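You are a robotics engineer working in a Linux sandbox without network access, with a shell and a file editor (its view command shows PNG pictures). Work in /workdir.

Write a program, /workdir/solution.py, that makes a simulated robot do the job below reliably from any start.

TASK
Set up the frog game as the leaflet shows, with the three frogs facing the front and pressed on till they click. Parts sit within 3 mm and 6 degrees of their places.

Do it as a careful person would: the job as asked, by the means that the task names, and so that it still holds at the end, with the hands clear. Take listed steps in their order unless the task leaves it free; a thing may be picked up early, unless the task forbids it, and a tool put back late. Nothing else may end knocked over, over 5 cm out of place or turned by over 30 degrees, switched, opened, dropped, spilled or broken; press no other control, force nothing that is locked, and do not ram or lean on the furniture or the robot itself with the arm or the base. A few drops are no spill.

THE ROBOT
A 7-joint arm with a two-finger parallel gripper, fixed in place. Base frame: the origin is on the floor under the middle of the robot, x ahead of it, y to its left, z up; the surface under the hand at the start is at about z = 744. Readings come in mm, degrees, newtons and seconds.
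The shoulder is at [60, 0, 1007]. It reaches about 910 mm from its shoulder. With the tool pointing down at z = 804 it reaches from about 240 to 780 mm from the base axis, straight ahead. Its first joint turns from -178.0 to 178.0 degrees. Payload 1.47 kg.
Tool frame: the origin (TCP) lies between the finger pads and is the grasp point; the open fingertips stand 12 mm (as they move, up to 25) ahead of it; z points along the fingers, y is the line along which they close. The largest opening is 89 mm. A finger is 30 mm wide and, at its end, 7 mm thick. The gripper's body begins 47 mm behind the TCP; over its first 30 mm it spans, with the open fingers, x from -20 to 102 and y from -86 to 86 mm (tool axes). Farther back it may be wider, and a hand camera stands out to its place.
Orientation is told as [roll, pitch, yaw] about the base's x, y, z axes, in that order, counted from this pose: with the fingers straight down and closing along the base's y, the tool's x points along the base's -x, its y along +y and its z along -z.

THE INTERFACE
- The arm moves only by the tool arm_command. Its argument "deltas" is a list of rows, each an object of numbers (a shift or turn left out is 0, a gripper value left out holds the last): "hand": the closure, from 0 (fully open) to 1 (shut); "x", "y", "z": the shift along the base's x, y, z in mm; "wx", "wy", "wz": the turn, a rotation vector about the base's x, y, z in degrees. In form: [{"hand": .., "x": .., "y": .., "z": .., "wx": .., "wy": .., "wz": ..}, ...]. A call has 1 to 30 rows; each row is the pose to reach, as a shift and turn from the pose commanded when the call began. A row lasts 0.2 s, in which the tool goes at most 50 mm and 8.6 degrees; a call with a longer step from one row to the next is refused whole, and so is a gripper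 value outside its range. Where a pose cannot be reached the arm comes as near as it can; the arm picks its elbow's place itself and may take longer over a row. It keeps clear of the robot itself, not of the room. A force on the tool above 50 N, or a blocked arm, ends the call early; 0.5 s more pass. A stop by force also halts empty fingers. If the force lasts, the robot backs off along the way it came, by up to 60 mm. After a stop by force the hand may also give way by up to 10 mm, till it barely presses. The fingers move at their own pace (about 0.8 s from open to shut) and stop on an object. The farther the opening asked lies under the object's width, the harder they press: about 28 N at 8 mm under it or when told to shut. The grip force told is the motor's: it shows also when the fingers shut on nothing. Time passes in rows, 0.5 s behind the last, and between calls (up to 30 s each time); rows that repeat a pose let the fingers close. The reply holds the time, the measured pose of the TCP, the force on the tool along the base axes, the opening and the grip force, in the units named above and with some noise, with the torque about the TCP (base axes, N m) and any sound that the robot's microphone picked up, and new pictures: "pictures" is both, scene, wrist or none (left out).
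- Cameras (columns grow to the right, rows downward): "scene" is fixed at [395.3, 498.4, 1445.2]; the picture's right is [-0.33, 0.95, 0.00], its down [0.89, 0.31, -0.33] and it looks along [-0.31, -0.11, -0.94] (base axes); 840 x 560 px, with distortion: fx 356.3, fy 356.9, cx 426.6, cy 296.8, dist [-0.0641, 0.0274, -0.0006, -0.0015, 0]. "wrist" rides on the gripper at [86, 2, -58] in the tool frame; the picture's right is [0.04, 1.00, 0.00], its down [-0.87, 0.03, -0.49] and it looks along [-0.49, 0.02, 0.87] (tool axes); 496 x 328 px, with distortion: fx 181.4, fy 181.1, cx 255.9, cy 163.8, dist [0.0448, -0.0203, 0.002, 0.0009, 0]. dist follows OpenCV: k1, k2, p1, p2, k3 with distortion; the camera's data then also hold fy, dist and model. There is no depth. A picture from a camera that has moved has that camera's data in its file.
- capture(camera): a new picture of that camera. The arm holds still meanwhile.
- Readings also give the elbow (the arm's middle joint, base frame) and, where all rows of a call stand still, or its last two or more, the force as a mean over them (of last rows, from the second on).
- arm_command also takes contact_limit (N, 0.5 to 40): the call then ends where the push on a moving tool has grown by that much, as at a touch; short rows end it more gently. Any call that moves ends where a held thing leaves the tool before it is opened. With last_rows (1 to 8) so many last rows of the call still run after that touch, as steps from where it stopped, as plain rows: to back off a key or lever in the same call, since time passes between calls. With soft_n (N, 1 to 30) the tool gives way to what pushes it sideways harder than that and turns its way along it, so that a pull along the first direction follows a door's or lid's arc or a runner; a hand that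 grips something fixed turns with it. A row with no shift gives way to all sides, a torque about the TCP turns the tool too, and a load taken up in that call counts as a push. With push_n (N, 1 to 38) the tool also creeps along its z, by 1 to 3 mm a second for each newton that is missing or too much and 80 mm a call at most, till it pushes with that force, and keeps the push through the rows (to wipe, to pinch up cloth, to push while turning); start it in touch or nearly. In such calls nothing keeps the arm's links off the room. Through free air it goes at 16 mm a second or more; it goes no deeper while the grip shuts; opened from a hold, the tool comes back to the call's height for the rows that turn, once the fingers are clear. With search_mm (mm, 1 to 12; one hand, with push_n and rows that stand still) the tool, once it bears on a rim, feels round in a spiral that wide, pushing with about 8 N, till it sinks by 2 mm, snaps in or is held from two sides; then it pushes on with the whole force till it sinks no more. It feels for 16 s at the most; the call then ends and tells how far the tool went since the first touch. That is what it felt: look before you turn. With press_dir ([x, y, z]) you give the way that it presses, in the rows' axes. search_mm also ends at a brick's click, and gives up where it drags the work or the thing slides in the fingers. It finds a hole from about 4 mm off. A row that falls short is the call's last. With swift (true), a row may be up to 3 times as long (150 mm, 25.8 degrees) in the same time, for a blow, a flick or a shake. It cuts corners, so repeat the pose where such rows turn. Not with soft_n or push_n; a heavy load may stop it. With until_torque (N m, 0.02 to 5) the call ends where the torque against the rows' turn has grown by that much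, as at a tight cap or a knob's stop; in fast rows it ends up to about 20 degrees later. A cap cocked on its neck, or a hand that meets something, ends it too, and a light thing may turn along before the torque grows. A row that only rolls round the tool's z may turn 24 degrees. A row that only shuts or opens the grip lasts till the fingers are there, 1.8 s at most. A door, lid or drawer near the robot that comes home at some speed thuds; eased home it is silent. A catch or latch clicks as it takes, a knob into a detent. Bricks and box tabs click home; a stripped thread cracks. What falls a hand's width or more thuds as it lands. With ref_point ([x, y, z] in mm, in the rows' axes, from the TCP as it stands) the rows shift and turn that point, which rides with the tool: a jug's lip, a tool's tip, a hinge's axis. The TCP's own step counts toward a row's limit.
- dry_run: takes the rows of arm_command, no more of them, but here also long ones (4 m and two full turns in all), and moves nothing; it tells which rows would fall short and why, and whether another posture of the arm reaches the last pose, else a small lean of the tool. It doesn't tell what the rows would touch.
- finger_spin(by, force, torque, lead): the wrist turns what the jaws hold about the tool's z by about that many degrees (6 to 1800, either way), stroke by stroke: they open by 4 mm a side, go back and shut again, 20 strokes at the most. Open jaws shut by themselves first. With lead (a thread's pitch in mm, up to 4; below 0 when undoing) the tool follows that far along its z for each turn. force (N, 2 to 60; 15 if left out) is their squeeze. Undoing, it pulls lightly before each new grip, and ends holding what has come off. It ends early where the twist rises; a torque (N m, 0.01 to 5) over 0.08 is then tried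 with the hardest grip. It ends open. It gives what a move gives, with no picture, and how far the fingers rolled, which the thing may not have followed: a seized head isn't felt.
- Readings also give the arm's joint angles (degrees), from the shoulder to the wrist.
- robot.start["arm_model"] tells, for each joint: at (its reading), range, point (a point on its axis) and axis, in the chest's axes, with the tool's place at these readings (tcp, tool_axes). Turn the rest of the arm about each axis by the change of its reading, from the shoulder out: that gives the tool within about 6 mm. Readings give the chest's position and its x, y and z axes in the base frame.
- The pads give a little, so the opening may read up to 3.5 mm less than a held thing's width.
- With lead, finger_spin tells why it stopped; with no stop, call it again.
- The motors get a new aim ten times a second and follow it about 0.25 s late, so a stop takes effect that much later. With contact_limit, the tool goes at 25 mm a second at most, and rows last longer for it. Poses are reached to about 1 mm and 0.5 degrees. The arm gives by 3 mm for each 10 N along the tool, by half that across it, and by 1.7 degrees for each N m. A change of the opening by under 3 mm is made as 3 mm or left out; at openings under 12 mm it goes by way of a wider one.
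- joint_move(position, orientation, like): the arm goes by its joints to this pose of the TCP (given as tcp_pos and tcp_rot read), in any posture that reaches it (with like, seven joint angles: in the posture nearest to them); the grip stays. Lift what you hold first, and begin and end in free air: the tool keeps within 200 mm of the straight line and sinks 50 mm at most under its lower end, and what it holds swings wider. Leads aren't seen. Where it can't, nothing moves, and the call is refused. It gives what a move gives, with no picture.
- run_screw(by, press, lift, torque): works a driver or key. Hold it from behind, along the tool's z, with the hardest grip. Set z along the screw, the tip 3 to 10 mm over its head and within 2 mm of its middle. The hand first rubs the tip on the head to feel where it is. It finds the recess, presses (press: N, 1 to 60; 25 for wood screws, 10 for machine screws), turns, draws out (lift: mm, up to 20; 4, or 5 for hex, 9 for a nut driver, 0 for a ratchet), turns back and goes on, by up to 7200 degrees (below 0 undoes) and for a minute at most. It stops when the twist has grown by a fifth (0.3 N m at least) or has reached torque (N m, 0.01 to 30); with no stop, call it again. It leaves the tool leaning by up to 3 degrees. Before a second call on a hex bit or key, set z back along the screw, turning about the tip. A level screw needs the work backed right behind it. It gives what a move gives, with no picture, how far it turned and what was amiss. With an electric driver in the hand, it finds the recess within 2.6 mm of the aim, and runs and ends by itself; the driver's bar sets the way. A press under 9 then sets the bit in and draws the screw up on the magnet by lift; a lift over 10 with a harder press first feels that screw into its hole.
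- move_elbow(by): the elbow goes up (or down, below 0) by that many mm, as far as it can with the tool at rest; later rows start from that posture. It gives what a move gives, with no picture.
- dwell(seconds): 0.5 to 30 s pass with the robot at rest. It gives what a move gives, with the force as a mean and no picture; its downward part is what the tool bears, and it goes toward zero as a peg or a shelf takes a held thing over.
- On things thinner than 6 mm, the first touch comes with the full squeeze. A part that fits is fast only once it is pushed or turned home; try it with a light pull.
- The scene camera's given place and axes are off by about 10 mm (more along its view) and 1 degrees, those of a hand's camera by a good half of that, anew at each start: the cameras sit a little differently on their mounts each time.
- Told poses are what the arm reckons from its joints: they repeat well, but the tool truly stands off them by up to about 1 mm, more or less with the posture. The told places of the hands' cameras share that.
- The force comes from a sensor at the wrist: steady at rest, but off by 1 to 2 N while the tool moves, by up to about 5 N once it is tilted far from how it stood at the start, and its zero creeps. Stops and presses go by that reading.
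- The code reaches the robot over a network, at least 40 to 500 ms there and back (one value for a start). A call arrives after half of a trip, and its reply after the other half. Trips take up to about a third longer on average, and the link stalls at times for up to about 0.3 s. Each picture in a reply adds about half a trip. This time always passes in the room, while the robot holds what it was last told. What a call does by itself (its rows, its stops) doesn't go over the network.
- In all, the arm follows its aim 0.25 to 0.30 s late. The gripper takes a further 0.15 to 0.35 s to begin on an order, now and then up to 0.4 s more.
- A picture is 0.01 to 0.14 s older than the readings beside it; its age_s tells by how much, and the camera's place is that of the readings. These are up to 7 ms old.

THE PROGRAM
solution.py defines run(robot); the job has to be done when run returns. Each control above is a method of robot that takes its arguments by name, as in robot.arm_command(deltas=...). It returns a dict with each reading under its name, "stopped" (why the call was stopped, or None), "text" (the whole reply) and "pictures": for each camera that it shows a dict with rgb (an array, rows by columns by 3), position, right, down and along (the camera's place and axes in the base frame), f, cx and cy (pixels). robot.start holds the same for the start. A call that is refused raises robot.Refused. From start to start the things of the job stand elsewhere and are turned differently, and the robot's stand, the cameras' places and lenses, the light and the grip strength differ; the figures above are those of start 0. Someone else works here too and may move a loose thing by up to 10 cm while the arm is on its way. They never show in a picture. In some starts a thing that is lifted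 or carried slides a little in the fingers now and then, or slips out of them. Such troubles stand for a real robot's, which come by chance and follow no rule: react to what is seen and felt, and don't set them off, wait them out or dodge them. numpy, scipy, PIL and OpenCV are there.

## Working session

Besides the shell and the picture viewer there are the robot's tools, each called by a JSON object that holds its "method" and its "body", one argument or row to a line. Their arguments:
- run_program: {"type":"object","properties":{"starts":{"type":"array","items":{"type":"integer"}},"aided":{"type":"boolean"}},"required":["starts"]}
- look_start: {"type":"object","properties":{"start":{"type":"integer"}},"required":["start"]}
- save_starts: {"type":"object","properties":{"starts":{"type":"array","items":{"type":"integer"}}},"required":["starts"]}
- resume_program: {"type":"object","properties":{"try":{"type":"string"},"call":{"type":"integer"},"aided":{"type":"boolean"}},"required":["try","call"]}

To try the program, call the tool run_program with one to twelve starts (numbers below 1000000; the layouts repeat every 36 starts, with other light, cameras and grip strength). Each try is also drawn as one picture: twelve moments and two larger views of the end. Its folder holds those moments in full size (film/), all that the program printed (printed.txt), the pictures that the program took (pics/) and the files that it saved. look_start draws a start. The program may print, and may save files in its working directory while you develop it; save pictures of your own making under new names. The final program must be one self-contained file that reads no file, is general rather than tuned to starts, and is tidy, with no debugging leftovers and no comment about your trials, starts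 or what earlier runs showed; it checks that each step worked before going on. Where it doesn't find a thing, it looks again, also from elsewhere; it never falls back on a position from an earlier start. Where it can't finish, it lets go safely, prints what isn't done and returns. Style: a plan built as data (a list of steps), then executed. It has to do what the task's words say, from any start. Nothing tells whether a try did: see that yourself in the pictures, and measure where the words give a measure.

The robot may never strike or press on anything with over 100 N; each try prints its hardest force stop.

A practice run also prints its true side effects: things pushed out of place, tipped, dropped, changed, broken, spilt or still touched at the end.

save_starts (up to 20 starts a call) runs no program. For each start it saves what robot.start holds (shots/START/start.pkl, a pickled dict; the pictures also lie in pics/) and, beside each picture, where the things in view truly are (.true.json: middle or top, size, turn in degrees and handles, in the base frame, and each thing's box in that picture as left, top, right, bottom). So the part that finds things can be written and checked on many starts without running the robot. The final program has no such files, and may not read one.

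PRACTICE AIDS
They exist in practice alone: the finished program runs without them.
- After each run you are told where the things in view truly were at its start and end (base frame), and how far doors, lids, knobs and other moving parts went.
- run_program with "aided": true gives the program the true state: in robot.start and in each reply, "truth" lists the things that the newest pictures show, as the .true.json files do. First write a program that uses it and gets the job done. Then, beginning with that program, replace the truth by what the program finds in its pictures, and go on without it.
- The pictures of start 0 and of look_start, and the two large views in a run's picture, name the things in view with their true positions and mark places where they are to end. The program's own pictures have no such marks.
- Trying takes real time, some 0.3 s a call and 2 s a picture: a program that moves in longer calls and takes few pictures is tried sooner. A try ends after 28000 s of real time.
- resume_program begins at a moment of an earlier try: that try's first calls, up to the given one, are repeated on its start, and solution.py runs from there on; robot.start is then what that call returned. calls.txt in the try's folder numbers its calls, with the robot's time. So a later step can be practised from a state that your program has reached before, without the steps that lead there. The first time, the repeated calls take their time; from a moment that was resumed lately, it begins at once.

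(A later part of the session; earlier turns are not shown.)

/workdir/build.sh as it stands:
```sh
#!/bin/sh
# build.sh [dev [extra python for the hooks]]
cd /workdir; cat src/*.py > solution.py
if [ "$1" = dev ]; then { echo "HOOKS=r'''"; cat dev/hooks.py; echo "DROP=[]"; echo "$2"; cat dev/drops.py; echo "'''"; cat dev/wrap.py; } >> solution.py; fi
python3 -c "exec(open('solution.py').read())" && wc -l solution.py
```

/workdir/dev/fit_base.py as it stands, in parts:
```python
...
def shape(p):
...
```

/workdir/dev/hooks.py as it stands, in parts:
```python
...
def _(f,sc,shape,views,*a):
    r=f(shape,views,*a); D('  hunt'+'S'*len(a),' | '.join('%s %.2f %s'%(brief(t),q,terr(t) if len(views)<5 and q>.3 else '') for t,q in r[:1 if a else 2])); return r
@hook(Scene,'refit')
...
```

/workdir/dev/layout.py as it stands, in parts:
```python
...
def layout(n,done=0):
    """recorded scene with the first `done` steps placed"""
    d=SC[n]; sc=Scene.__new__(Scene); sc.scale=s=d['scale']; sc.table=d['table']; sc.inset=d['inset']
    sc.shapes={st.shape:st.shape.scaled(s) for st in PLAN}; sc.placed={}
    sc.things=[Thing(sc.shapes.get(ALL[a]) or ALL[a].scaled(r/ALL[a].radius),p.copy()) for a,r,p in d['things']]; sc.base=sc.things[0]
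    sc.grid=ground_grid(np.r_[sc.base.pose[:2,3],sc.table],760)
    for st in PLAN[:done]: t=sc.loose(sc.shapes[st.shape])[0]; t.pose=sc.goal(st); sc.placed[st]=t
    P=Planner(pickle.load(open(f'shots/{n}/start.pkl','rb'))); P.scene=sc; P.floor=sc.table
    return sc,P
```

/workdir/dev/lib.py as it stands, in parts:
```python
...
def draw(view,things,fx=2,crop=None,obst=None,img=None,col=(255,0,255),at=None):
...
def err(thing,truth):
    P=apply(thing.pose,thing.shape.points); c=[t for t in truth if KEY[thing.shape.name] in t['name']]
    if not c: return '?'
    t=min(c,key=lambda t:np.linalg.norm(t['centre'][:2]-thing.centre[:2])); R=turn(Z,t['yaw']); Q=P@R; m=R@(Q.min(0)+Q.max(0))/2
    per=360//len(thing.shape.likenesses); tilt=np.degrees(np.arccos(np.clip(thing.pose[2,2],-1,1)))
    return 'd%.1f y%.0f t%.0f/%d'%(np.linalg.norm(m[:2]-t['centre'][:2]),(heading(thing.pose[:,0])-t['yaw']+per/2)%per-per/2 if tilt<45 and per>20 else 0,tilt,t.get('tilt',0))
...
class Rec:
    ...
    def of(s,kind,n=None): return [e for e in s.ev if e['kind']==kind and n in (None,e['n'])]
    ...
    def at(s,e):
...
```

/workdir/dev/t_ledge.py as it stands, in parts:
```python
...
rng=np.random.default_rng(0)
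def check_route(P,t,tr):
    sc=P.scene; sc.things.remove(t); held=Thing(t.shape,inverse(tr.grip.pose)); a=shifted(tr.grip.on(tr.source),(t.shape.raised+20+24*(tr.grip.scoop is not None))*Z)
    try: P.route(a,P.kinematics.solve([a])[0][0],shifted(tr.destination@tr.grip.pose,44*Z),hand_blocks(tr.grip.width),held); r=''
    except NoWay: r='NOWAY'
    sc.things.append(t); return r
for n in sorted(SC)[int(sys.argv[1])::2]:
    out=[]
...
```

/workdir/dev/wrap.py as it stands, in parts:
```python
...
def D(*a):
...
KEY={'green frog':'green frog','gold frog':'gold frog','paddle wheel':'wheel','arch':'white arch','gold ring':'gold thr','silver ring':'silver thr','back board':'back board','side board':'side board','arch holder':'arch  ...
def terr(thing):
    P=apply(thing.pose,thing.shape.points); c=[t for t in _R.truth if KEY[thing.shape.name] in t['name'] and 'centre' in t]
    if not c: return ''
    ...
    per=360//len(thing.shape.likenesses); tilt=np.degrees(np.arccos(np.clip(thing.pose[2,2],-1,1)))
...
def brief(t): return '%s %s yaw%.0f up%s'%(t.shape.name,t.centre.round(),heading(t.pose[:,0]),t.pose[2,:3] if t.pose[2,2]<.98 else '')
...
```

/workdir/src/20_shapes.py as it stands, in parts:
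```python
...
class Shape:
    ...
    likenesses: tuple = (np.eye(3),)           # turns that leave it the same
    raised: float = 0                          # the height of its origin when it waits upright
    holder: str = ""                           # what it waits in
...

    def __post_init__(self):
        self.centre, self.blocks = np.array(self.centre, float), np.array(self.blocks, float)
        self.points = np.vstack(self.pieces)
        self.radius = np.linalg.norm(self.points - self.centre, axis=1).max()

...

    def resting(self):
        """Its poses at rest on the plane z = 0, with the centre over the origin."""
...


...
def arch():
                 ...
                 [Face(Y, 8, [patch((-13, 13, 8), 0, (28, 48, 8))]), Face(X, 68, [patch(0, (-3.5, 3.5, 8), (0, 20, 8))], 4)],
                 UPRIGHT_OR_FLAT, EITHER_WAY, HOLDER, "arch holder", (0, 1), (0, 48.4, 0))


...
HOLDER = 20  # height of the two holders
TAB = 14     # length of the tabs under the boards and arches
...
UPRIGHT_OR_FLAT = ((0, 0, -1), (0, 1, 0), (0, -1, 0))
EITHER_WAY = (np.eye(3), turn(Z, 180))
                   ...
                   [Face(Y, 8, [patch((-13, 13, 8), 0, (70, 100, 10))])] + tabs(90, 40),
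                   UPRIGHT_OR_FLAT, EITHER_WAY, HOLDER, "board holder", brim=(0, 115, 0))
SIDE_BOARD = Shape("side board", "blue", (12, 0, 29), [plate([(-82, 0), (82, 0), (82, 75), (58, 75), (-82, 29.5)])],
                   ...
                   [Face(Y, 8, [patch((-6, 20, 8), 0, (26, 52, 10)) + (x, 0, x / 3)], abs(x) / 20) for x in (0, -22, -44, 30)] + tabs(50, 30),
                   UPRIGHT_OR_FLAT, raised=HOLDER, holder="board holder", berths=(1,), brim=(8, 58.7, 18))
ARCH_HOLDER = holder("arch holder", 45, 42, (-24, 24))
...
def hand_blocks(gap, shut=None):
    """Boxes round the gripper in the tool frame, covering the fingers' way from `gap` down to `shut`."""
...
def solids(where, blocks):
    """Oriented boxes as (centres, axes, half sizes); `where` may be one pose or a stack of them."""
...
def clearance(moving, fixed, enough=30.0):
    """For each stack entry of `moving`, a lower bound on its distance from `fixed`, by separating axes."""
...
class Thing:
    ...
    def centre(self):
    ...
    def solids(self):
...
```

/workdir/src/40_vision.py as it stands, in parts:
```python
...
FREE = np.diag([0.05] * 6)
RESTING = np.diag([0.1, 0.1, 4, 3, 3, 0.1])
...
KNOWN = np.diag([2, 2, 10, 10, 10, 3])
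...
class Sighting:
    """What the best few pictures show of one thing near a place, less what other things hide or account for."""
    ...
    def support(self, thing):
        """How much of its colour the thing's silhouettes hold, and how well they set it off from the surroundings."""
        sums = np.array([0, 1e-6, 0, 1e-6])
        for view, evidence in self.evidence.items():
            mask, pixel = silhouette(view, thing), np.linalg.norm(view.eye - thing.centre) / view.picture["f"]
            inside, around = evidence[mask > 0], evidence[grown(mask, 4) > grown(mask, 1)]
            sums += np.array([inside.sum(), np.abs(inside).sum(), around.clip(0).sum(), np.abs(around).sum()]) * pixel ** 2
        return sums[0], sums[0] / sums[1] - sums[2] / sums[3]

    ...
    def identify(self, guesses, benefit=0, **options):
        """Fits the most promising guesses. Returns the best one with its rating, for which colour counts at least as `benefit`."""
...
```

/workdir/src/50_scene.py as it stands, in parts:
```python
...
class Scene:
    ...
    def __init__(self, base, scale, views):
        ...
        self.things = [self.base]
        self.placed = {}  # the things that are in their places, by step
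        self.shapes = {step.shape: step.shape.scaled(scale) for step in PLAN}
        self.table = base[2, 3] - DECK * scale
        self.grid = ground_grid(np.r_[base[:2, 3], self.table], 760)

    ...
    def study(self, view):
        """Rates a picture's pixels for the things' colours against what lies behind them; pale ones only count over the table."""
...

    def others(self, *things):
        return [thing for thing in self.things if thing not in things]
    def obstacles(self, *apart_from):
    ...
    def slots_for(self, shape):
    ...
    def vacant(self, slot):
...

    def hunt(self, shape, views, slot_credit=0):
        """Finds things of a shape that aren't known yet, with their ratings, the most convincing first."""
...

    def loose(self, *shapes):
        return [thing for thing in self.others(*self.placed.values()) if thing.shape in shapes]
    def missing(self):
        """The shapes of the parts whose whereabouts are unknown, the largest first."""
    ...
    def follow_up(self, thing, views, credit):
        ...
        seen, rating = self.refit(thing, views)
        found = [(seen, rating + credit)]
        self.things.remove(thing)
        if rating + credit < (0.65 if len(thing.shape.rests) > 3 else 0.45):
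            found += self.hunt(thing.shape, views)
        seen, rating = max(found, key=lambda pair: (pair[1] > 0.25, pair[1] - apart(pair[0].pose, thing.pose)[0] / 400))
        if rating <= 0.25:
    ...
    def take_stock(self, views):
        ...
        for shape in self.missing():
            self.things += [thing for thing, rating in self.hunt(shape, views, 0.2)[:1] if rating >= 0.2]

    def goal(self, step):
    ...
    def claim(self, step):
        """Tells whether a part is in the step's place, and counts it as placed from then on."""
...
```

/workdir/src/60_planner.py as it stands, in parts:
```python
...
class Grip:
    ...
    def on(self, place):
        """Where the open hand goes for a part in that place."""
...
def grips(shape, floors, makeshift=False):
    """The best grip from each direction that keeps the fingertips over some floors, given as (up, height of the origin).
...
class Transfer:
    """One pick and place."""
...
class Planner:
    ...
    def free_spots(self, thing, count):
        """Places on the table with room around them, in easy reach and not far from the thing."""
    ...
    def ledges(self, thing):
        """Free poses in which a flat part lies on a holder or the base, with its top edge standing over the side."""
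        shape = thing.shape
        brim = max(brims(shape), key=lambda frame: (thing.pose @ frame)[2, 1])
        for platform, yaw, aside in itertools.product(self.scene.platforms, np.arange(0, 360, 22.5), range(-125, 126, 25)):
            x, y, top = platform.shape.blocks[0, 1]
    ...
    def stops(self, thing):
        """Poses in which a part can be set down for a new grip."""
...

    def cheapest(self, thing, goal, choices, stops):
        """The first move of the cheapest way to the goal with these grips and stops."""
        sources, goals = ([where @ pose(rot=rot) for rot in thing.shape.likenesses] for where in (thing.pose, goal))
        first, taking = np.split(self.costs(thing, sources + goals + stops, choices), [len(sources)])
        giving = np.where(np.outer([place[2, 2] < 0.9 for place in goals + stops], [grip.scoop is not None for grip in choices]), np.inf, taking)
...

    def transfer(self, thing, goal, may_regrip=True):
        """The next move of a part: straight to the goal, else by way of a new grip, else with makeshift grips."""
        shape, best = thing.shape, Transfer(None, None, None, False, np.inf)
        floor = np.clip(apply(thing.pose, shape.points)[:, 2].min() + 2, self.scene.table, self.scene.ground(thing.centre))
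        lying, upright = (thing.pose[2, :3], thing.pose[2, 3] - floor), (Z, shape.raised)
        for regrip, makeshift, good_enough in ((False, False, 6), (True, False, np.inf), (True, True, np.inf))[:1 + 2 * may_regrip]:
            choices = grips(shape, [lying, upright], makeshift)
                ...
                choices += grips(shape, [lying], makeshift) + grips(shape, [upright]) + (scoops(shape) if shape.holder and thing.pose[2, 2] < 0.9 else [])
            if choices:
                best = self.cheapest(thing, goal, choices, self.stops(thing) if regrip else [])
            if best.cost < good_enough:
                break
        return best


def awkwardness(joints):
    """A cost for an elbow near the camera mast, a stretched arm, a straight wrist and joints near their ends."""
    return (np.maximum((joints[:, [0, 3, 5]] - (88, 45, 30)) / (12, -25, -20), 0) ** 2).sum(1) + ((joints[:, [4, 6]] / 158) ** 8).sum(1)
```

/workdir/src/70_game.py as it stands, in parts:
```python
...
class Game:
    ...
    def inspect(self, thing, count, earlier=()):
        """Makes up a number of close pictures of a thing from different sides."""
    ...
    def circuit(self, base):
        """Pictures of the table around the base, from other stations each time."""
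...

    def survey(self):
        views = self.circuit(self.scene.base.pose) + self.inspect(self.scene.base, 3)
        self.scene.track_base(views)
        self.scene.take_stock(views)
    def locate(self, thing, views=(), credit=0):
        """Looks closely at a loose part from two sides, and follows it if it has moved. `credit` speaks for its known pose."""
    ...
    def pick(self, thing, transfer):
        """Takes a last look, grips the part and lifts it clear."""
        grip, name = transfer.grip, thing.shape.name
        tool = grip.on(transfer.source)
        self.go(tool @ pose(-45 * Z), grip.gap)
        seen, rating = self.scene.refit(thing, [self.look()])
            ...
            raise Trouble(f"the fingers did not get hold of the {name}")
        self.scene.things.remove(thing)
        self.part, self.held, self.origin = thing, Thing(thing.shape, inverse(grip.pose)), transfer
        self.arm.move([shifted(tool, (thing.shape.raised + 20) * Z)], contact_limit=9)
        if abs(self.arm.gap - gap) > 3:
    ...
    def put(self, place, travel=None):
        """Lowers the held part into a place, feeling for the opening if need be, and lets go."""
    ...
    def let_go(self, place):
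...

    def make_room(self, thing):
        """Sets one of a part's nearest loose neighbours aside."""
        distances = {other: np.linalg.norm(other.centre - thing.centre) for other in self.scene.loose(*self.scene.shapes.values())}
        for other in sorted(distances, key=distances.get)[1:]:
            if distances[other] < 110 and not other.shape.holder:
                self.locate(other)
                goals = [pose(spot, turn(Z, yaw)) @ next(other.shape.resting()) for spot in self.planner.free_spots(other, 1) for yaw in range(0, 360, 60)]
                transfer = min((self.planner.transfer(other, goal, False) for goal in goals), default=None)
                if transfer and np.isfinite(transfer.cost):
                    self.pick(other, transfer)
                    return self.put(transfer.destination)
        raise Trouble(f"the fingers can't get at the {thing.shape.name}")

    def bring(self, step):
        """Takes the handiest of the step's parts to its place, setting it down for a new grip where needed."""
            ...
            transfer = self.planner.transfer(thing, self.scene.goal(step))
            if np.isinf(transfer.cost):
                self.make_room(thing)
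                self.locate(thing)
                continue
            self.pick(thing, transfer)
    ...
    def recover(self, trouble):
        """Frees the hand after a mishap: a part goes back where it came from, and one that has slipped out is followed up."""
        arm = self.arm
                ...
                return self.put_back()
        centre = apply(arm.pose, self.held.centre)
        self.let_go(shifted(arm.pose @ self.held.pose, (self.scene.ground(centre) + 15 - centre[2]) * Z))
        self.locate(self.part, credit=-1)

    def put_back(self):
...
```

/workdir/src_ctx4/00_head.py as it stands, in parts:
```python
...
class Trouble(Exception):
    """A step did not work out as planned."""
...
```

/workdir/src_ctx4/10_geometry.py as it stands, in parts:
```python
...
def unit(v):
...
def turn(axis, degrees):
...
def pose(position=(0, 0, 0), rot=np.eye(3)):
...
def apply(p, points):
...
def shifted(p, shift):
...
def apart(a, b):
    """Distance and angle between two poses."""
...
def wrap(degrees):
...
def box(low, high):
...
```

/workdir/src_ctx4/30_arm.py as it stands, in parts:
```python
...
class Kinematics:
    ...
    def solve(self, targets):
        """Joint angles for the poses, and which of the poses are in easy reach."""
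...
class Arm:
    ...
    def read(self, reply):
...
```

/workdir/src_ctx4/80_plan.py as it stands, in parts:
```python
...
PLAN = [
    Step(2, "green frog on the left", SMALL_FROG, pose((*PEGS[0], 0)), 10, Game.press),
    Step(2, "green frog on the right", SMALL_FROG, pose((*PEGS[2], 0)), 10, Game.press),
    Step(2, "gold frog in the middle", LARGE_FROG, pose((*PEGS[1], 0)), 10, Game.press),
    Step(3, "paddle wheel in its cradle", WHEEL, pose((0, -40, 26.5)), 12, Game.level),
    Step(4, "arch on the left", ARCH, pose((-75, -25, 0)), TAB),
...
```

View /workdir/v/a.png

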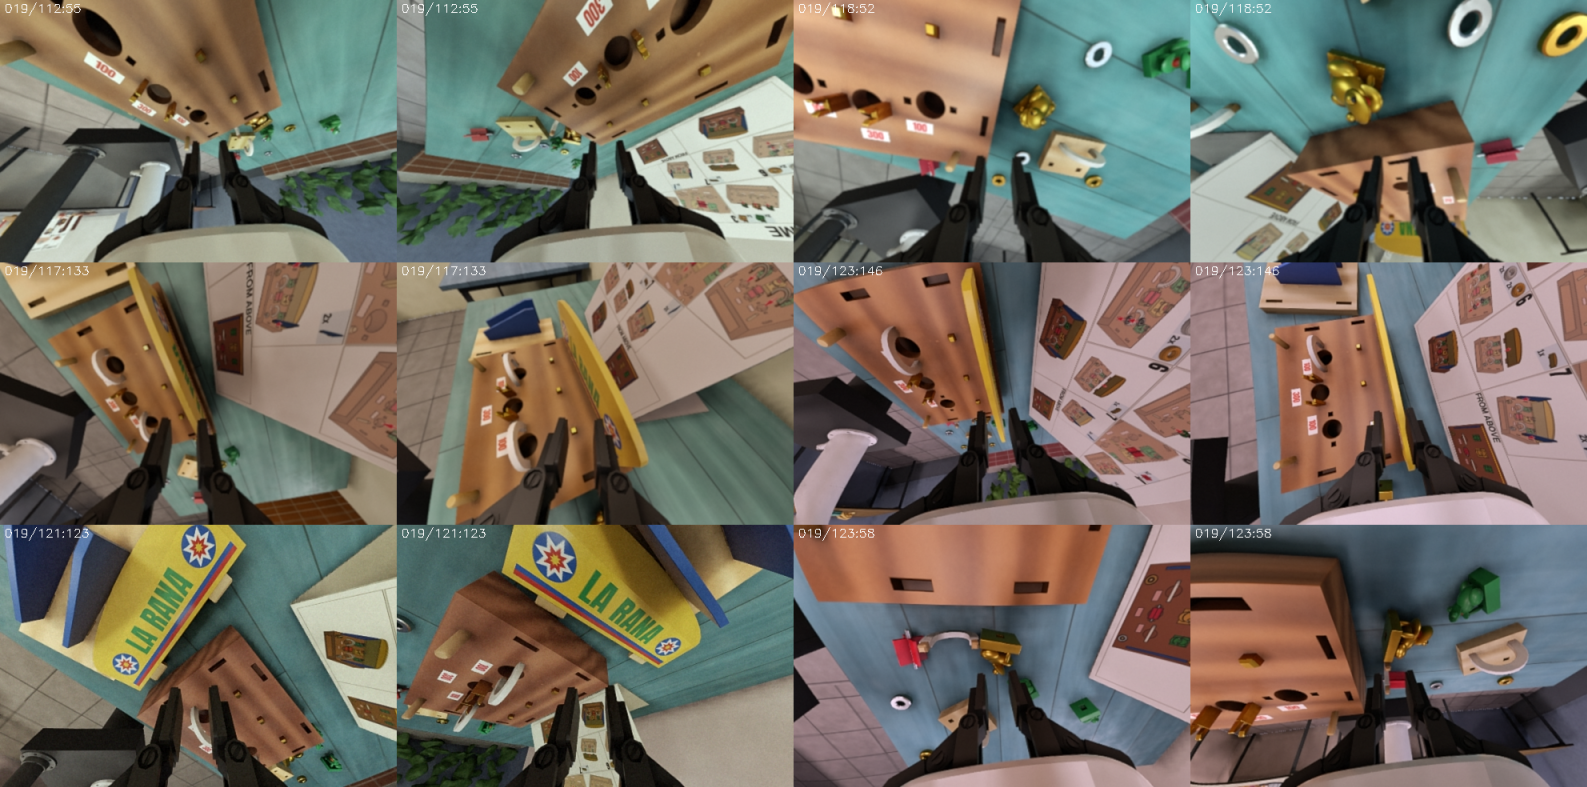

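```bash
cd /workdir && cat > /tmp/p.py <<'E'
from dev.ed import sub
sub('src/20_shapes.py',
('''UPRIGHT_OR_FLAT, EITHER_WAY, HOLDER, "arch holder"''','''(*UPRIGHT_OR_FLAT, Z), EITHER_WAY, TAB, "arch holder"'''),
('''UPRIGHT_OR_FLAT, EITHER_WAY, HOLDER, "board holder"''','''UPRIGHT_OR_FLAT, EITHER_WAY, TAB, "board holder"'''),
('''raised=HOLDER''','''raised=TAB'''),('when it waits upright','when it stands upright'))
sub('src/70_game.py',('(thing.shape.raised + 20) * Z','(2 * thing.shape.raised + 20) * Z'),
('''        centre = apply(arm.pose, self.held.centre)
        self.let_go(shifted(arm.pose @ self.held.pose, (self.scene.ground(centre) + 15 - centre[2]) * Z))
        self.locate(self.part, credit=-1)
''','''        last = arm.pose @ self.held.pose
        self.let_go(shifted(last, (self.scene.ground(last[:3, 3]) + self.part.shape.raised - last[2, 3]) * Z))
        self.survey(self.part)
'''),('one that has slipped out is followed up','one that has slipped out is looked for'),
('''    def survey(self):
        views = self.circuit(self.scene.base.pose) + self.inspect(self.scene.base, 3)
''','''    def survey(self, *lost):
        views = self.circuit(self.scene.base.pose) + self.inspect(self.scene.base, 3)
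        self.scene.things = self.scene.others(*lost)
'''))
sub('src/40_vision.py',
('''        """How much of its colour the thing's silhouettes hold, and how well they set it off from the surroundings."""
        sums = np.array([0, 1e-6, 0, 1e-6])
''','''        """How much of its colour the thing's silhouettes hold, and how well they set it off from the surroundings."""
        sums = np.array([0, 1e-6, 0, 1e-6, 0])
'''),
('''np.abs(around).sum()]) * pixel ** 2
        return sums[0], sums[0] / sums[1] - sums[2] / sums[3]''','''np.abs(around).sum(), inside.size]) * pixel ** 2
        return sums[0], sums[0] / max(sums[1], 0.4 * sums[4]) - sums[2] / sums[3]'''))
s=open('src/50_scene.py').read()
a=s.index('    def hunt(self'); b=s.index('    def loose(self')
s=s[:a]+'''    def plausible(self, thing):
        """Whether a part in this pose would lie on something and not inside anything."""
        points, (centres, axes, halves) = apply(thing.pose, thing.shape.points), self.obstacles(thing)
        depths = (halves - np.abs(np.einsum("pfi,fij->pfj", np.vstack([points, thing.centre])[:, None] - centres, axes))).min(-1)
        height = apply(thing.pose, np.vstack([box(*block) for block in thing.shape.blocks]))[:, 2].min() - self.table
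        room = clearance(solids(thing.pose[None], thing.shape.blocks), (centres, axes, halves))[0]
        return depths.max() < 15 and points[:, 2].min() > self.table - 5 and min(height, room) < 6

    def hunt(self, shape, views, slot_credit=0):
        """Finds things of a shape that aren't known yet, with their ratings, the most convincing first."""
        places = [(slot, slot_credit) for slot in self.slots_for(shape)]
        places += [(self.goal(step), -0.1) for step in PLAN if shape.holder and self.shapes[step.shape] is shape]
        found = []
        for place, credit in places:
            if self.vacant(place):
                guesses = [Thing(shape, place @ pose(rot=rot)) for rot in EITHER_WAY]
                thing, rating = Sighting(shape, guesses[0].centre, views, self.things).identify(guesses, 0.5, rough=False, stiffness=KNOWN, leeway=4)
                found.append((thing, rating + credit))
        for guesswork, stiffness, doubt in ((self.at_rest, RESTING, 0), (self.askew, FREE, 0.1)):
            for spot, guesses in guesswork(shape, views):
                thing, rating = Sighting(shape, spot, views, self.things).identify(guesses, stiffness=stiffness)
                found.append((thing, rating * self.plausible(thing) - doubt))
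            if any(rating > 0.5 for _, rating in found):
                break
        return sorted(found, key=lambda pair: -pair[1])

    def at_rest(self, shape, views):
        """Spots where a part may be, each with the ways it can lie on level ground."""
        rests = list(shape.resting())
        yaws = range(0, 360 if len(rests) > 1 else 360 // len(shape.likenesses), 15)
        for spot, _ in self.spots(shape, views, self.ground(self.grid) + min(apply(rest, shape.centre)[2] for rest in rests) + 3):
            yield spot, [Thing(shape, pose(np.r_[spot[:2], self.ground(spot)], turn(Z, yaw)) @ rest) for rest in rests for yaw in yaws]

    def askew(self, shape, views):
        """Spots at any height where a part may be, each with all the ways it can lie on or against other things."""
        ground, turns = self.ground(self.grid), list(Rotation.random(600, 0).as_matrix())
        turns += [turn(Z, yaw) @ rest[:3, :3] for rest in shape.resting() for yaw in range(0, 360, 15)]
        spots = [spot for height in range(8, 150, 14) for spot in self.spots(shape, views, np.maximum(self.table + height, ground + 4))]
        for _ in range(3):
            if spots:
                spot, _ = max(spots, key=lambda pair: pair[1])
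                spots = [pair for pair in spots if np.linalg.norm((pair[0] - spot)[:2]) > shape.radius]
                yield spot, [Thing(shape, pose(spot, rot) @ pose(-shape.centre)) for rot in turns]

'''+s[b:]
open('src/50_scene.py','w').write(s)
E
python3 -c "exec(open('/tmp/p.py').read())"; cat > dev/t_lost.py <<'E'
# python3 -m dev.t_lost 019/112:89 ... : hunts for what is missing at these stock events
from dev.lib import *
ims=[]
for a in sys.argv[1:]:
    r,n=a.split(':'); R=Rec(r); e=R.of('stock',int(n))[0]; sc,V=R.at(e); T=[t for v in V for t in v.truth if 'centre' in t]
    sc.things=[t for t in sc.things if not t.shape.faces or err(t,T)=='?' or float(err(t,T).split()[0][1:])<8]
    for v in V: sc.study(v)
    for S in set(sc.missing()):
        t0=time.time(); F=sc.hunt(S,V,.2); print(a,S.name,'%ds'%(time.time()-t0),'true',{(*np.round(t['centre']).tolist(),t.get('tilt',0)) for t in T if KEY[S.name] in t['name']})
        for t,q in F[:3]: print('    %.2f'%q,t.centre.round(),err(t,T))
        if F: ims+=[draw(v,[F[0][0]],2,50) for v in (list(Sighting(S,F[0][0].centre,V,sc.things).evidence)+V)[:2]]
ims+=[0*ims[0]]*(-len(ims)%6); cv2.imwrite('v/a.png',np.vstack([np.hstack(ims[i:i+6]) for i in range(0,len(ims),6)]))
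E
grep -H STOCK runs/019_*/dev.txt | sed -E 's/.*start([0-9]+).*:\[([0-9]+)\].*/\1:\2/' | tr '\n' ' '; echo; python3 -m dev.t_lost 019/112:89 019/112:125 019/118:78 019/117:167 019/123:89 2>&1 | cut -c1-170
```

```text
112:36 112:85 112:125 112:156 112:189 112:224 117:39 117:167 117:199 118:34 118:78 118:109 118:140 118:175 121:32 123:38 123:172 124:42 
Traceback (most recent call last):
  File "/workdir/dev/t_lost.py", line 5, in <module>
    r,n=a.split(':'); R=Rec(r); e=R.of('stock',int(n))[0]; sc,V=R.at(e); T=[t for v in V for t in v.truth if 'centre' in t]
                                  ~~~~~~~~~~~~~~~~~~~~^^^
IndexError: list index out of range
```

```bash
cd /workdir && python3 -m dev.t_lost 019/112:85 019/112:125 019/112:156 019/118:78 019/118:109 019/117:167 019/123:172 2>&1 | cut -c1-170
```

```text
/workdir/src/10_geometry.py:7: RuntimeWarning: invalid value encountered in divide
  return np.asarray(v, float) / np.linalg.norm(v)
/workdir/src/40_vision.py:165: RuntimeWarning: invalid value encountered in cast
  corners = np.int32(16 * view.project(apply(thing.pose, thing.shape.points)).clip(-1500, 1500))
numpy/linalg/_linalg.py:2431: RuntimeWarning: invalid value encountered in 
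  r = _umath_linalg.det(a, signature=signature)
Traceback (most recent call last):
  File "/workdir/dev/t_lost.py", line 9, in <module>
    t0=time.time(); F=sc.hunt(S,V,.2); print(a,S.name,'%ds'%(time.time()-t0),'true',{(*np.round(t['centre']).tolist(),t.get('tilt',0)) for t in T if KEY[S.name] in t['nam
                      ~~~~~~~^^^^^^^^
  File "/workdir/src/50_scene.py", line 134, in hunt
    thing, rating = Sighting(shape, spot, views, self.things).identify(guesses, stiffness=stiffness)
                    ~~~~~~~~~~~~~~~~~~~~~~~~~~~~~~~~~~~~~~~~~~~~~~~~~~^^^^^^^^^^^^^^^^^^^^^^^^^^^^^^
  File "/workdir/src/40_vision.py", line 242, in identify
    guesses = [guess for guess in guesses if apart(guess.pose, guesses[0].pose)[1] > 20]
                                             ~~~~~^^^^^^^^^^^^^^^^^^^^^^^^^^^^^
  File "/workdir/src/10_geometry.py", line 48, in apart
    return np.linalg.norm(a[:3, 3] - b[:3, 3]), np.linalg.norm(rotvec(a[:3, :3].T @ b[:3, :3]))
                                                               ~~~~~~^^^^^^^^^^^^^^^^^^^^^^^^^
  File "/workdir/src/10_geometry.py", line 15, in rotvec
    return Rotation.from_matrix(rot).as_rotvec(degrees=True)
           ~~~~~~~~~~~~~~~~~~~~^^^^^
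  File "scipy/spatial/transform/_rotation.pyx", line 1159, in scipy.spatial.transform._rotation.Rotation.from_matrix
numpy.linalg.LinAlgError: SVD did not converge
```

```bash
cd /workdir && python3 - <<'E'
from dev.ed import sub
sub('src/20_shapes.py',('(*UPRIGHT_OR_FLAT, Z)','(*UPRIGHT_OR_FLAT, (0, 0.001, 1))'))
sub('src/60_planner.py',('(Z, shape.raised)\n','(Z, 0 if shape.holder else shape.raised)\n'))
E
python3 -m dev.t_lost 019/112:85 019/112:125 019/112:156 019/118:78 019/118:109 019/117:167 019/123:172 2>&1 | cut -c1-170
```

```text
019/112:85 arch 1s true {(440.0, 228.0, 773.0, 0), (359.0, 334.0, 767.0, 176)}
    0.72 [359. 335. 760.] d1.0 y0 t180/176
    0.34 [395. 225. 779.] d45.4 y1 t0/0
    0.08 [167. 512. 827.] d261.5 y-3 t0/176
019/112:125 arch 1s true {(440.0, 228.0, 773.0, 0), (359.0, 334.0, 767.0, 176)}
    0.73 [359. 336. 760.] d1.9 y0 t180/176
    0.35 [396. 226. 779.] d44.3 y1 t0/0
    0.03 [266. 404. 827.] d116.0 y-3 t0/176
019/112:156 arch 1s true {(440.0, 228.0, 773.0, 0), (359.0, 334.0, 767.0, 176)}
    0.69 [359. 335. 760.] d1.2 y0 t180/176
    0.33 [395. 225. 779.] d44.8 y1 t0/0
    0.04 [329.  92. 760.] d175.6 y0 t180/0
019/118:78 arch 5s true {(599.0, 517.0, 780.0, 0), (545.0, 259.0, 786.0, 0)}
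    0.42 [600. 516. 787.] d1.6 y-0 t1/0
    0.32 [522. 218. 793.] d47.3 y0 t0/0
    0.02 [219. 479. 843.] d382.0 y-70 t0/0
019/118:109 arch 4s true {(599.0, 517.0, 780.0, 0), (545.0, 259.0, 786.0, 0)}
    0.33 [522. 218. 793.] d47.2 y1 t0/0
    0.03 [350. 411. 843.] d247.3 y1 t0/0
    0.01 [216. 481. 843.] d384.6 y-70 t0/0
019/117:167 back board 0s true {(411.0, 510.0, 860.0, 0)}
    0.53 [411. 510. 864.] d0.2 y0 t0/0
    0.29 [147. 558. 814.] d268.1 y85 t0/0
019/123:172 arch 0s true {(474.0, 58.0, 767.0, 173), (464.0, 327.0, 821.0, 0)}
    0.67 [475.  59. 761.] d1.7 y0 t180/173
    0.35 [ 468. -132.  780.] d189.7 y-61 t0/173
    0.31 [ 509. -109.  780.] d170.7 y-61 t0/173
019/123:172 back board 4s true {(589.0, 261.0, 853.0, 0)}
    0.52 [589. 261. 856.] d0.2 y-0 t0/0
    0.42 [589. 261. 856.] d0.3 y-0 t0/0
    0.34 [421. 513. 808.] d303.4 y79 t0/0
```

```bash
cd /workdir && python3 - <<'E'
from dev.ed import sub
sub('src/50_scene.py',
('''        self.placed = {}  # the things that are in their places, by step
''','''        self.placed = {}   # the things that are in their places, by step
        self.vacated = []  # poses that parts are known to have left
'''),
('''[(slot, slot_credit) for slot in self.slots_for(shape)]''','''[(slot, slot_credit * all(apart(slot, left)[0] > 12 for left in self.vacated)) for slot in self.slots_for(shape)]'''),
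('''        found = [(seen, rating + credit)]
        self.things.remove(thing)
''','''        found = [(seen, rating + credit)]
        self.forget(thing)
'''),
('''    def others(self''','''    def forget(self, thing):
        self.things.remove(thing)
        self.vacated.append(thing.pose)

    def others(self'''))
sub('src/70_game.py',('        self.scene.things.remove(thing)\n','        self.scene.forget(thing)\n'))
sub('dev/layout.py',('sc.placed={}','sc.placed={}; sc.vacated=[]'))
s=open('dev/t_ledge.py').read(); a=s.index('def check_route'); b=s.index('for n in sorted')
open('dev/lib.py','a').write(s[a:b]+'''def chain(P,t):
    sc=P.scene; st=[s for s in PLAN if sc.shapes[s.shape] is t.shape and s not in sc.placed][0]; s=''; t0=time.time(); p0=t.pose
    for _ in range(5):
        tr=P.transfer(t,sc.goal(st)); s+=' %.0f'%tr.cost
        if np.isinf(tr.cost): break
        ln=lambda T:np.degrees(np.arccos(min(1,-tr.grip.on(T)[2,2])))
        s+='xyz'[np.abs(tr.grip.pose[:3,1]).argmax()]+'S'*(tr.grip.scoop is not None)+'(%.0f>%.0f)'%(ln(tr.source),ln(tr.destination))+check_route(P,t,tr); t.pose=tr.destination
        if tr.final: break
    t.pose=p0; return s+' (%ds)'%(time.time()-t0)
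def why(P,t,G):
    sc=P.scene
    for g in G:
        tool=g.on(t.pose); q,ok=P.kinematics.solve([tool]); B=hand_blocks(g.gap,g.width-2); s='   %d r%d %s %s'%(ok[0],np.hypot(tool[0,3]-60,tool[1,3]),g.pose[:3,3].round(),tool[:3,2].round(1))
        for o in sc.others(t):
            c=np.array([clearance(solids(tool[None],B[i:i+1]),o.solids)[0] for i in range(len(B))])
            if c.min()<2: s+=' %s b%d %.0f'%(o.shape.name,c.argmin(),c.min())
        print(s)
''')
sub('dev/t_lost.py',("F[:3]: print('    %.2f'%q,t.centre.round(),err(t,T))\n","F[:2]: print('    %.2f'%q,t.centre.round(),err(t,T))\n        if F: sc.things.append(F[0][0]); print('   ',chain(R.P,F[0][0])); sc.things.pop()\n"),("sc.hunt(S,V,.2)","sc.hunt(S,V)"))
E
python3 -m dev.t_lost 019/112:85 019/118:78 019/123:172 2>&1 | cut -c1-170; cat > /tmp/w.py <<'E'
from dev.lib import *
for r,n in (('019/121',123),('019/121',156),('019/124',170),('019/123',191)):
    R=Rec(r); e=R.of('follow_up',n)[0]; sc,V=R.at(e); t=sc.things.pop(e['i']); T=[t for v in V for t in v.truth if 'centre' in t]
    for st in PLAN: sc.claim(st)
    t,q=sc.hunt(t.shape,V)[0]; sc.things.append(t); print(r,n,t.shape.name,round(q,2),err(t,T),t.pose[2],chain(R.P,t))
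    if n==123: why(R.P,t,grips(t.shape,[(t.pose[2,:3],4)],True)[1::2])
E
python3 -c "exec(open('/tmp/w.py').read())"
```

```text
019/112:85 arch 1s true {(440.0, 228.0, 773.0, 0), (359.0, 334.0, 767.0, 176)}
    0.72 [359. 335. 760.] d1.0 y0 t180/176
    0.14 [395. 225. 779.] d45.4 y1 t0/0
     inf (16s)
019/118:78 arch 5s true {(599.0, 517.0, 780.0, 0), (545.0, 259.0, 786.0, 0)}
    0.42 [600. 516. 787.] d1.6 y-0 t1/0
    0.12 [522. 218. 793.] d47.3 y0 t0/0
     4y(16>15) (0s)
019/123:172 back board 4s true {(589.0, 261.0, 853.0, 0)}
    0.52 [589. 261. 856.] d0.2 y-0 t0/0
    0.42 [589. 261. 856.] d0.3 y-0 t0/0
     2y(0>0) (0s)
019/123:172 arch 0s true {(474.0, 58.0, 767.0, 173), (464.0, 327.0, 821.0, 0)}
    0.67 [475.  59. 761.] d1.7 y0 t180/173
    0.15 [ 468. -132.  780.] d189.7 y-61 t0/173
     inf (19s)
019/121 123 back board 0.34 d15.2 y0 t92/90 [  0.    -1.    -0.03 773.88]  inf (3s)
   1 r540 [-87. -23. -20.] [ 0. -0. -1.] base b6 -8
   1 r540 [-87. -23. -20.] [ 0. -0. -1.] base b1 -8 arch b15 -26
   1 r541 [-87. -26. -13.] [ 0.2 -0.2 -1. ] base b6 -6 side board b15 -7
   1 r541 [-87. -26. -13.] [ 0.2 -0.2 -1. ] base b1 -6 arch b15 -2
   1 r711 [ 87. -23. -20.] [ 0. -0. -1.]
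   1 r711 [ 87. -23. -20.] [ 0. -0. -1.]
   1 r711 [ 87. -24. -18.] [-0.6  0.4 -0.7] base b10 -1
   1 r711 [ 87. -24. -18.] [-0.6  0.4 -0.7] base b10 -1
   0 r712 [ 87. -25.  -9.] [ 0.4 -0.3 -0.8] board holder b15 0
   0 r712 [ 87. -25.  -9.] [ 0.4 -0.3 -0.8]
   0 r712 [ 87. -26. -13.] [ 0.2 -0.2 -1. ]
   0 r712 [ 87. -26. -13.] [ 0.2 -0.2 -1. ]
019/121 156 side board 0.69 d7.4 y0 t65/61 [  0.01   0.91   0.42 788.46]  16x(5>30) 7yS(57>18) (27s)
019/124 170 side board 0.88 d6.3 y0 t90/90 [ -0.01  -1.     0.01 752.54]  14x(1>0) 8yS(57>18) (6s)
019/123 191 side board 0.52 d19.7 y0 t155/0 [  0.42  -0.    -0.91 793.35]  inf (29s)
```

```bash
cd /workdir && python3 - <<'E'
from dev.ed import sub
sub('src/60_planner.py',
('''    def cheapest(self, thing, goal, choices, stops):
        """The first move of the cheapest way to the goal with these grips and stops."""
        sources, goals = ([where @ pose(rot=rot) for rot in thing.shape.likenesses] for where in (thing.pose, goal))
''','''    def cheapest(self, thing, goals, choices, stops):
        """The first move of the cheapest way to one of the goals with these grips and stops."""
        if not choices:
            return Transfer(None, None, None, False, np.inf)
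        sources = thing.shape.alike(thing.pose)
'''),
('''        shape, best = thing.shape, Transfer(None, None, None, False, np.inf)
        floor = np.clip(apply(thing.pose, shape.points)[:, 2].min() + 2, self.scene.table, self.scene.ground(thing.centre))
        lying, upright = (thing.pose[2, :3], thing.pose[2, 3] - floor), (Z, 0 if shape.holder else shape.raised)
''','''        shape = thing.shape
        lying, upright = self.floor_of(thing), (Z, 0 if shape.holder else shape.raised)
'''),
('''            if choices:
                best = self.cheapest(thing, goal, choices, self.stops(thing) if regrip else [])
''','''            best = self.cheapest(thing, shape.alike(goal), choices, self.stops(thing) if regrip else [])
'''),
('''    def transfer(self''','''    def floor_of(self, thing):
        """Which way is up for a part, and how high its origin is over what it lies on."""
        lowest = apply(thing.pose, thing.shape.points)[:, 2].min()
        return thing.pose[2, :3], thing.pose[2, 3] - np.clip(lowest + 2, self.scene.table, self.scene.ground(thing.centre))

    def transfer(self'''),
('''        return best


def awk''','''        return best

    def aside(self, thing):
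        """The move that sets a part down on a free spot; a board or an arch is tipped, so that it sinks onto its face."""
        shape, rot, (up, height) = thing.shape, thing.pose[:3, :3], self.floor_of(thing)
        stances = [pose(height * Z, rot)]
        if shape.holder:
            tipped = [turn(unit(np.cross(Z, rot[:, 1])), angle) @ rot for angle in (-40, 40)]
            stances = [pose(-(shape.corners @ rot[2]).min() * Z, rot) for rot in tipped if abs(rot[2, 1]) > 0.4]
        goals = [pose(spot, turn(Z, yaw)) @ shifted(stance, apply(stance, shape.centre) * (-1, -1, 0))
                 for spot in self.free_spots(thing, 2) for stance in stances for yaw in range(0, 360, 45)]
        return self.cheapest(thing, goals, grips(shape, [(up, height)], True), [])


def awk'''))
sub('src/20_shapes.py',
('''        self.points = np.vstack(self.pieces)
''','''        self.points, self.corners = np.vstack(self.pieces), np.vstack([box(*block) for block in self.blocks])
'''),
('''    def resting(self):''','''    def alike(self, where):
        return [where @ pose(rot=rot) for rot in self.likenesses]

    def resting(self):'''))
sub('src/50_scene.py',
('np.vstack([box(*block) for block in thing.shape.blocks])','thing.shape.corners'),
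('def hunt(self, shape, views, slot_credit=0):','def hunt(self, shape, views, convincing, slot_credit=0):'),
('any(rating > 0.5 for','any(rating > convincing for'),
('''        if rating + credit < (0.65 if len(thing.shape.rests) > 3 else 0.45):
            found += self.hunt(thing.shape, views)
''','''        convincing = 0.65 if len(thing.shape.rests) > 4 or thing.pose[2, 2] < 0.9 else 0.45
        if rating + credit < convincing:
            found += self.hunt(thing.shape, views, convincing)
'''),
('self.hunt(shape, views, 0.2)','self.hunt(shape, views, 0.4, 0.2)'),('FREE, 0.1)','FREE, 0.12)'))
s=open('src/70_game.py').read(); a=s.index('    def make_room'); b=s.index('    def bring')
s=s[:a]+'''    def make_room(self, thing):
        """Lays down a board or an arch that stands on the wrong edge, or else sets one of the part's nearest neighbours aside."""
        distances = {other: np.linalg.norm(other.centre - thing.centre) for other in self.scene.loose(*self.scene.shapes.values())}
        near = [other for other in sorted(distances, key=distances.get)[1:] if distances[other] < 75 + thing.shape.radius and not other.shape.holder]
        for other in [thing] * bool(thing.shape.holder and max(abs(thing.pose[2, 1]), thing.pose[2, 2]) < 0.9) + near:
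            if np.isfinite(self.planner.aside(other).cost):
                self.locate(other)
                transfer = self.planner.aside(other)
                self.pick(other, transfer)
                self.put(transfer.destination)
                return self.locate(other)
        raise Trouble(f"the fingers can't get at the {thing.shape.name}")

'''+s[b:]
open('src/70_game.py','w').write(s)
sub('src/70_game.py',('''        tool = grip.on(transfer.source)
''','''        if np.isinf(transfer.cost):
            raise Trouble(f"the fingers can't get at the {name}")
        tool = grip.on(transfer.source)
'''))
sub('dev/hooks.py',("D('  hunt'+'S'*len(a),' | '.join('%s %.2f %s'%(brief(t),q,terr(t) if len(views)<5 and q>.3 else '') for t,q in r[:1 if a else 2]))","D('  hunt'+'S'*(len(a)>1 and len(_R.log)<45),' | '.join('%s %.2f %s'%(brief(t),q,terr(t,[x for v in views for x in _R.log[v.n-1][2].get('truth',[])]) if q>.2 else '') for t,q in r[:1]))"))
sub('dev/wrap.py',("def terr(thing):","def terr(thing,T=None):"),("c=[t for t in _R.truth if","c=[t for t in T or _R.truth if"),("P=apply(thing.pose,thing.shape.points); c=","P=apply(thing.pose,thing.shape.corners if thing.shape.holder else thing.shape.points); c="))
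sub('dev/t_lost.py',('sc.hunt(S,V)','sc.hunt(S,V,.4)'))
sub('dev/lib.py',("        if np.isinf(tr.cost): break\n        ln=","        if np.isinf(tr.cost):\n            if t.shape.holder and abs(t.pose[2,1])<.9: s+=' aside %.0f'%P.aside(t).cost\n            break\n        ln="),("P=apply(thing.pose,thing.shape.points); c=","P=apply(thing.pose,thing.shape.corners if thing.shape.holder else thing.shape.points); c="))
E
python3 -m dev.t_lost 019/112:85 019/123:172 2>&1 | cut -c1-170;  ./build.sh dev "DROP=['arch','arch','back board','side board','side board','green frog','gold frog','paddle wheel','gold ring','silver ring']; MAXT=30; MAXCALLS=1400; ATTEMPTS=3
def execute(game,plan): return [s for s in plan if not attempt(game,s)]"
```

```text
019/112:85 arch 1s true {(440.0, 228.0, 773.0, 0), (359.0, 334.0, 767.0, 176)}
    0.72 [359. 335. 760.] d0.9 y0 t180/176
    0.14 [395. 225. 779.] d45.4 y1 t0/0
     inf aside inf (23s)
019/123:172 arch 0s true {(474.0, 58.0, 767.0, 173), (464.0, 327.0, 821.0, 0)}
    0.67 [475.  59. 761.] d1.7 y0 t180/173
    0.15 [ 468. -132.  780.] d189.7 y-61 t0/173
     inf aside inf (26s)
019/123:172 back board 0s true {(589.0, 261.0, 853.0, 0)}
    0.42 [589. 261. 856.] d0.3 y-0 t0/0
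    0.19 [590. 262. 869.] d1.0 y0 t1/0
     2y(0>0) (0s)
1790 solution.py
```

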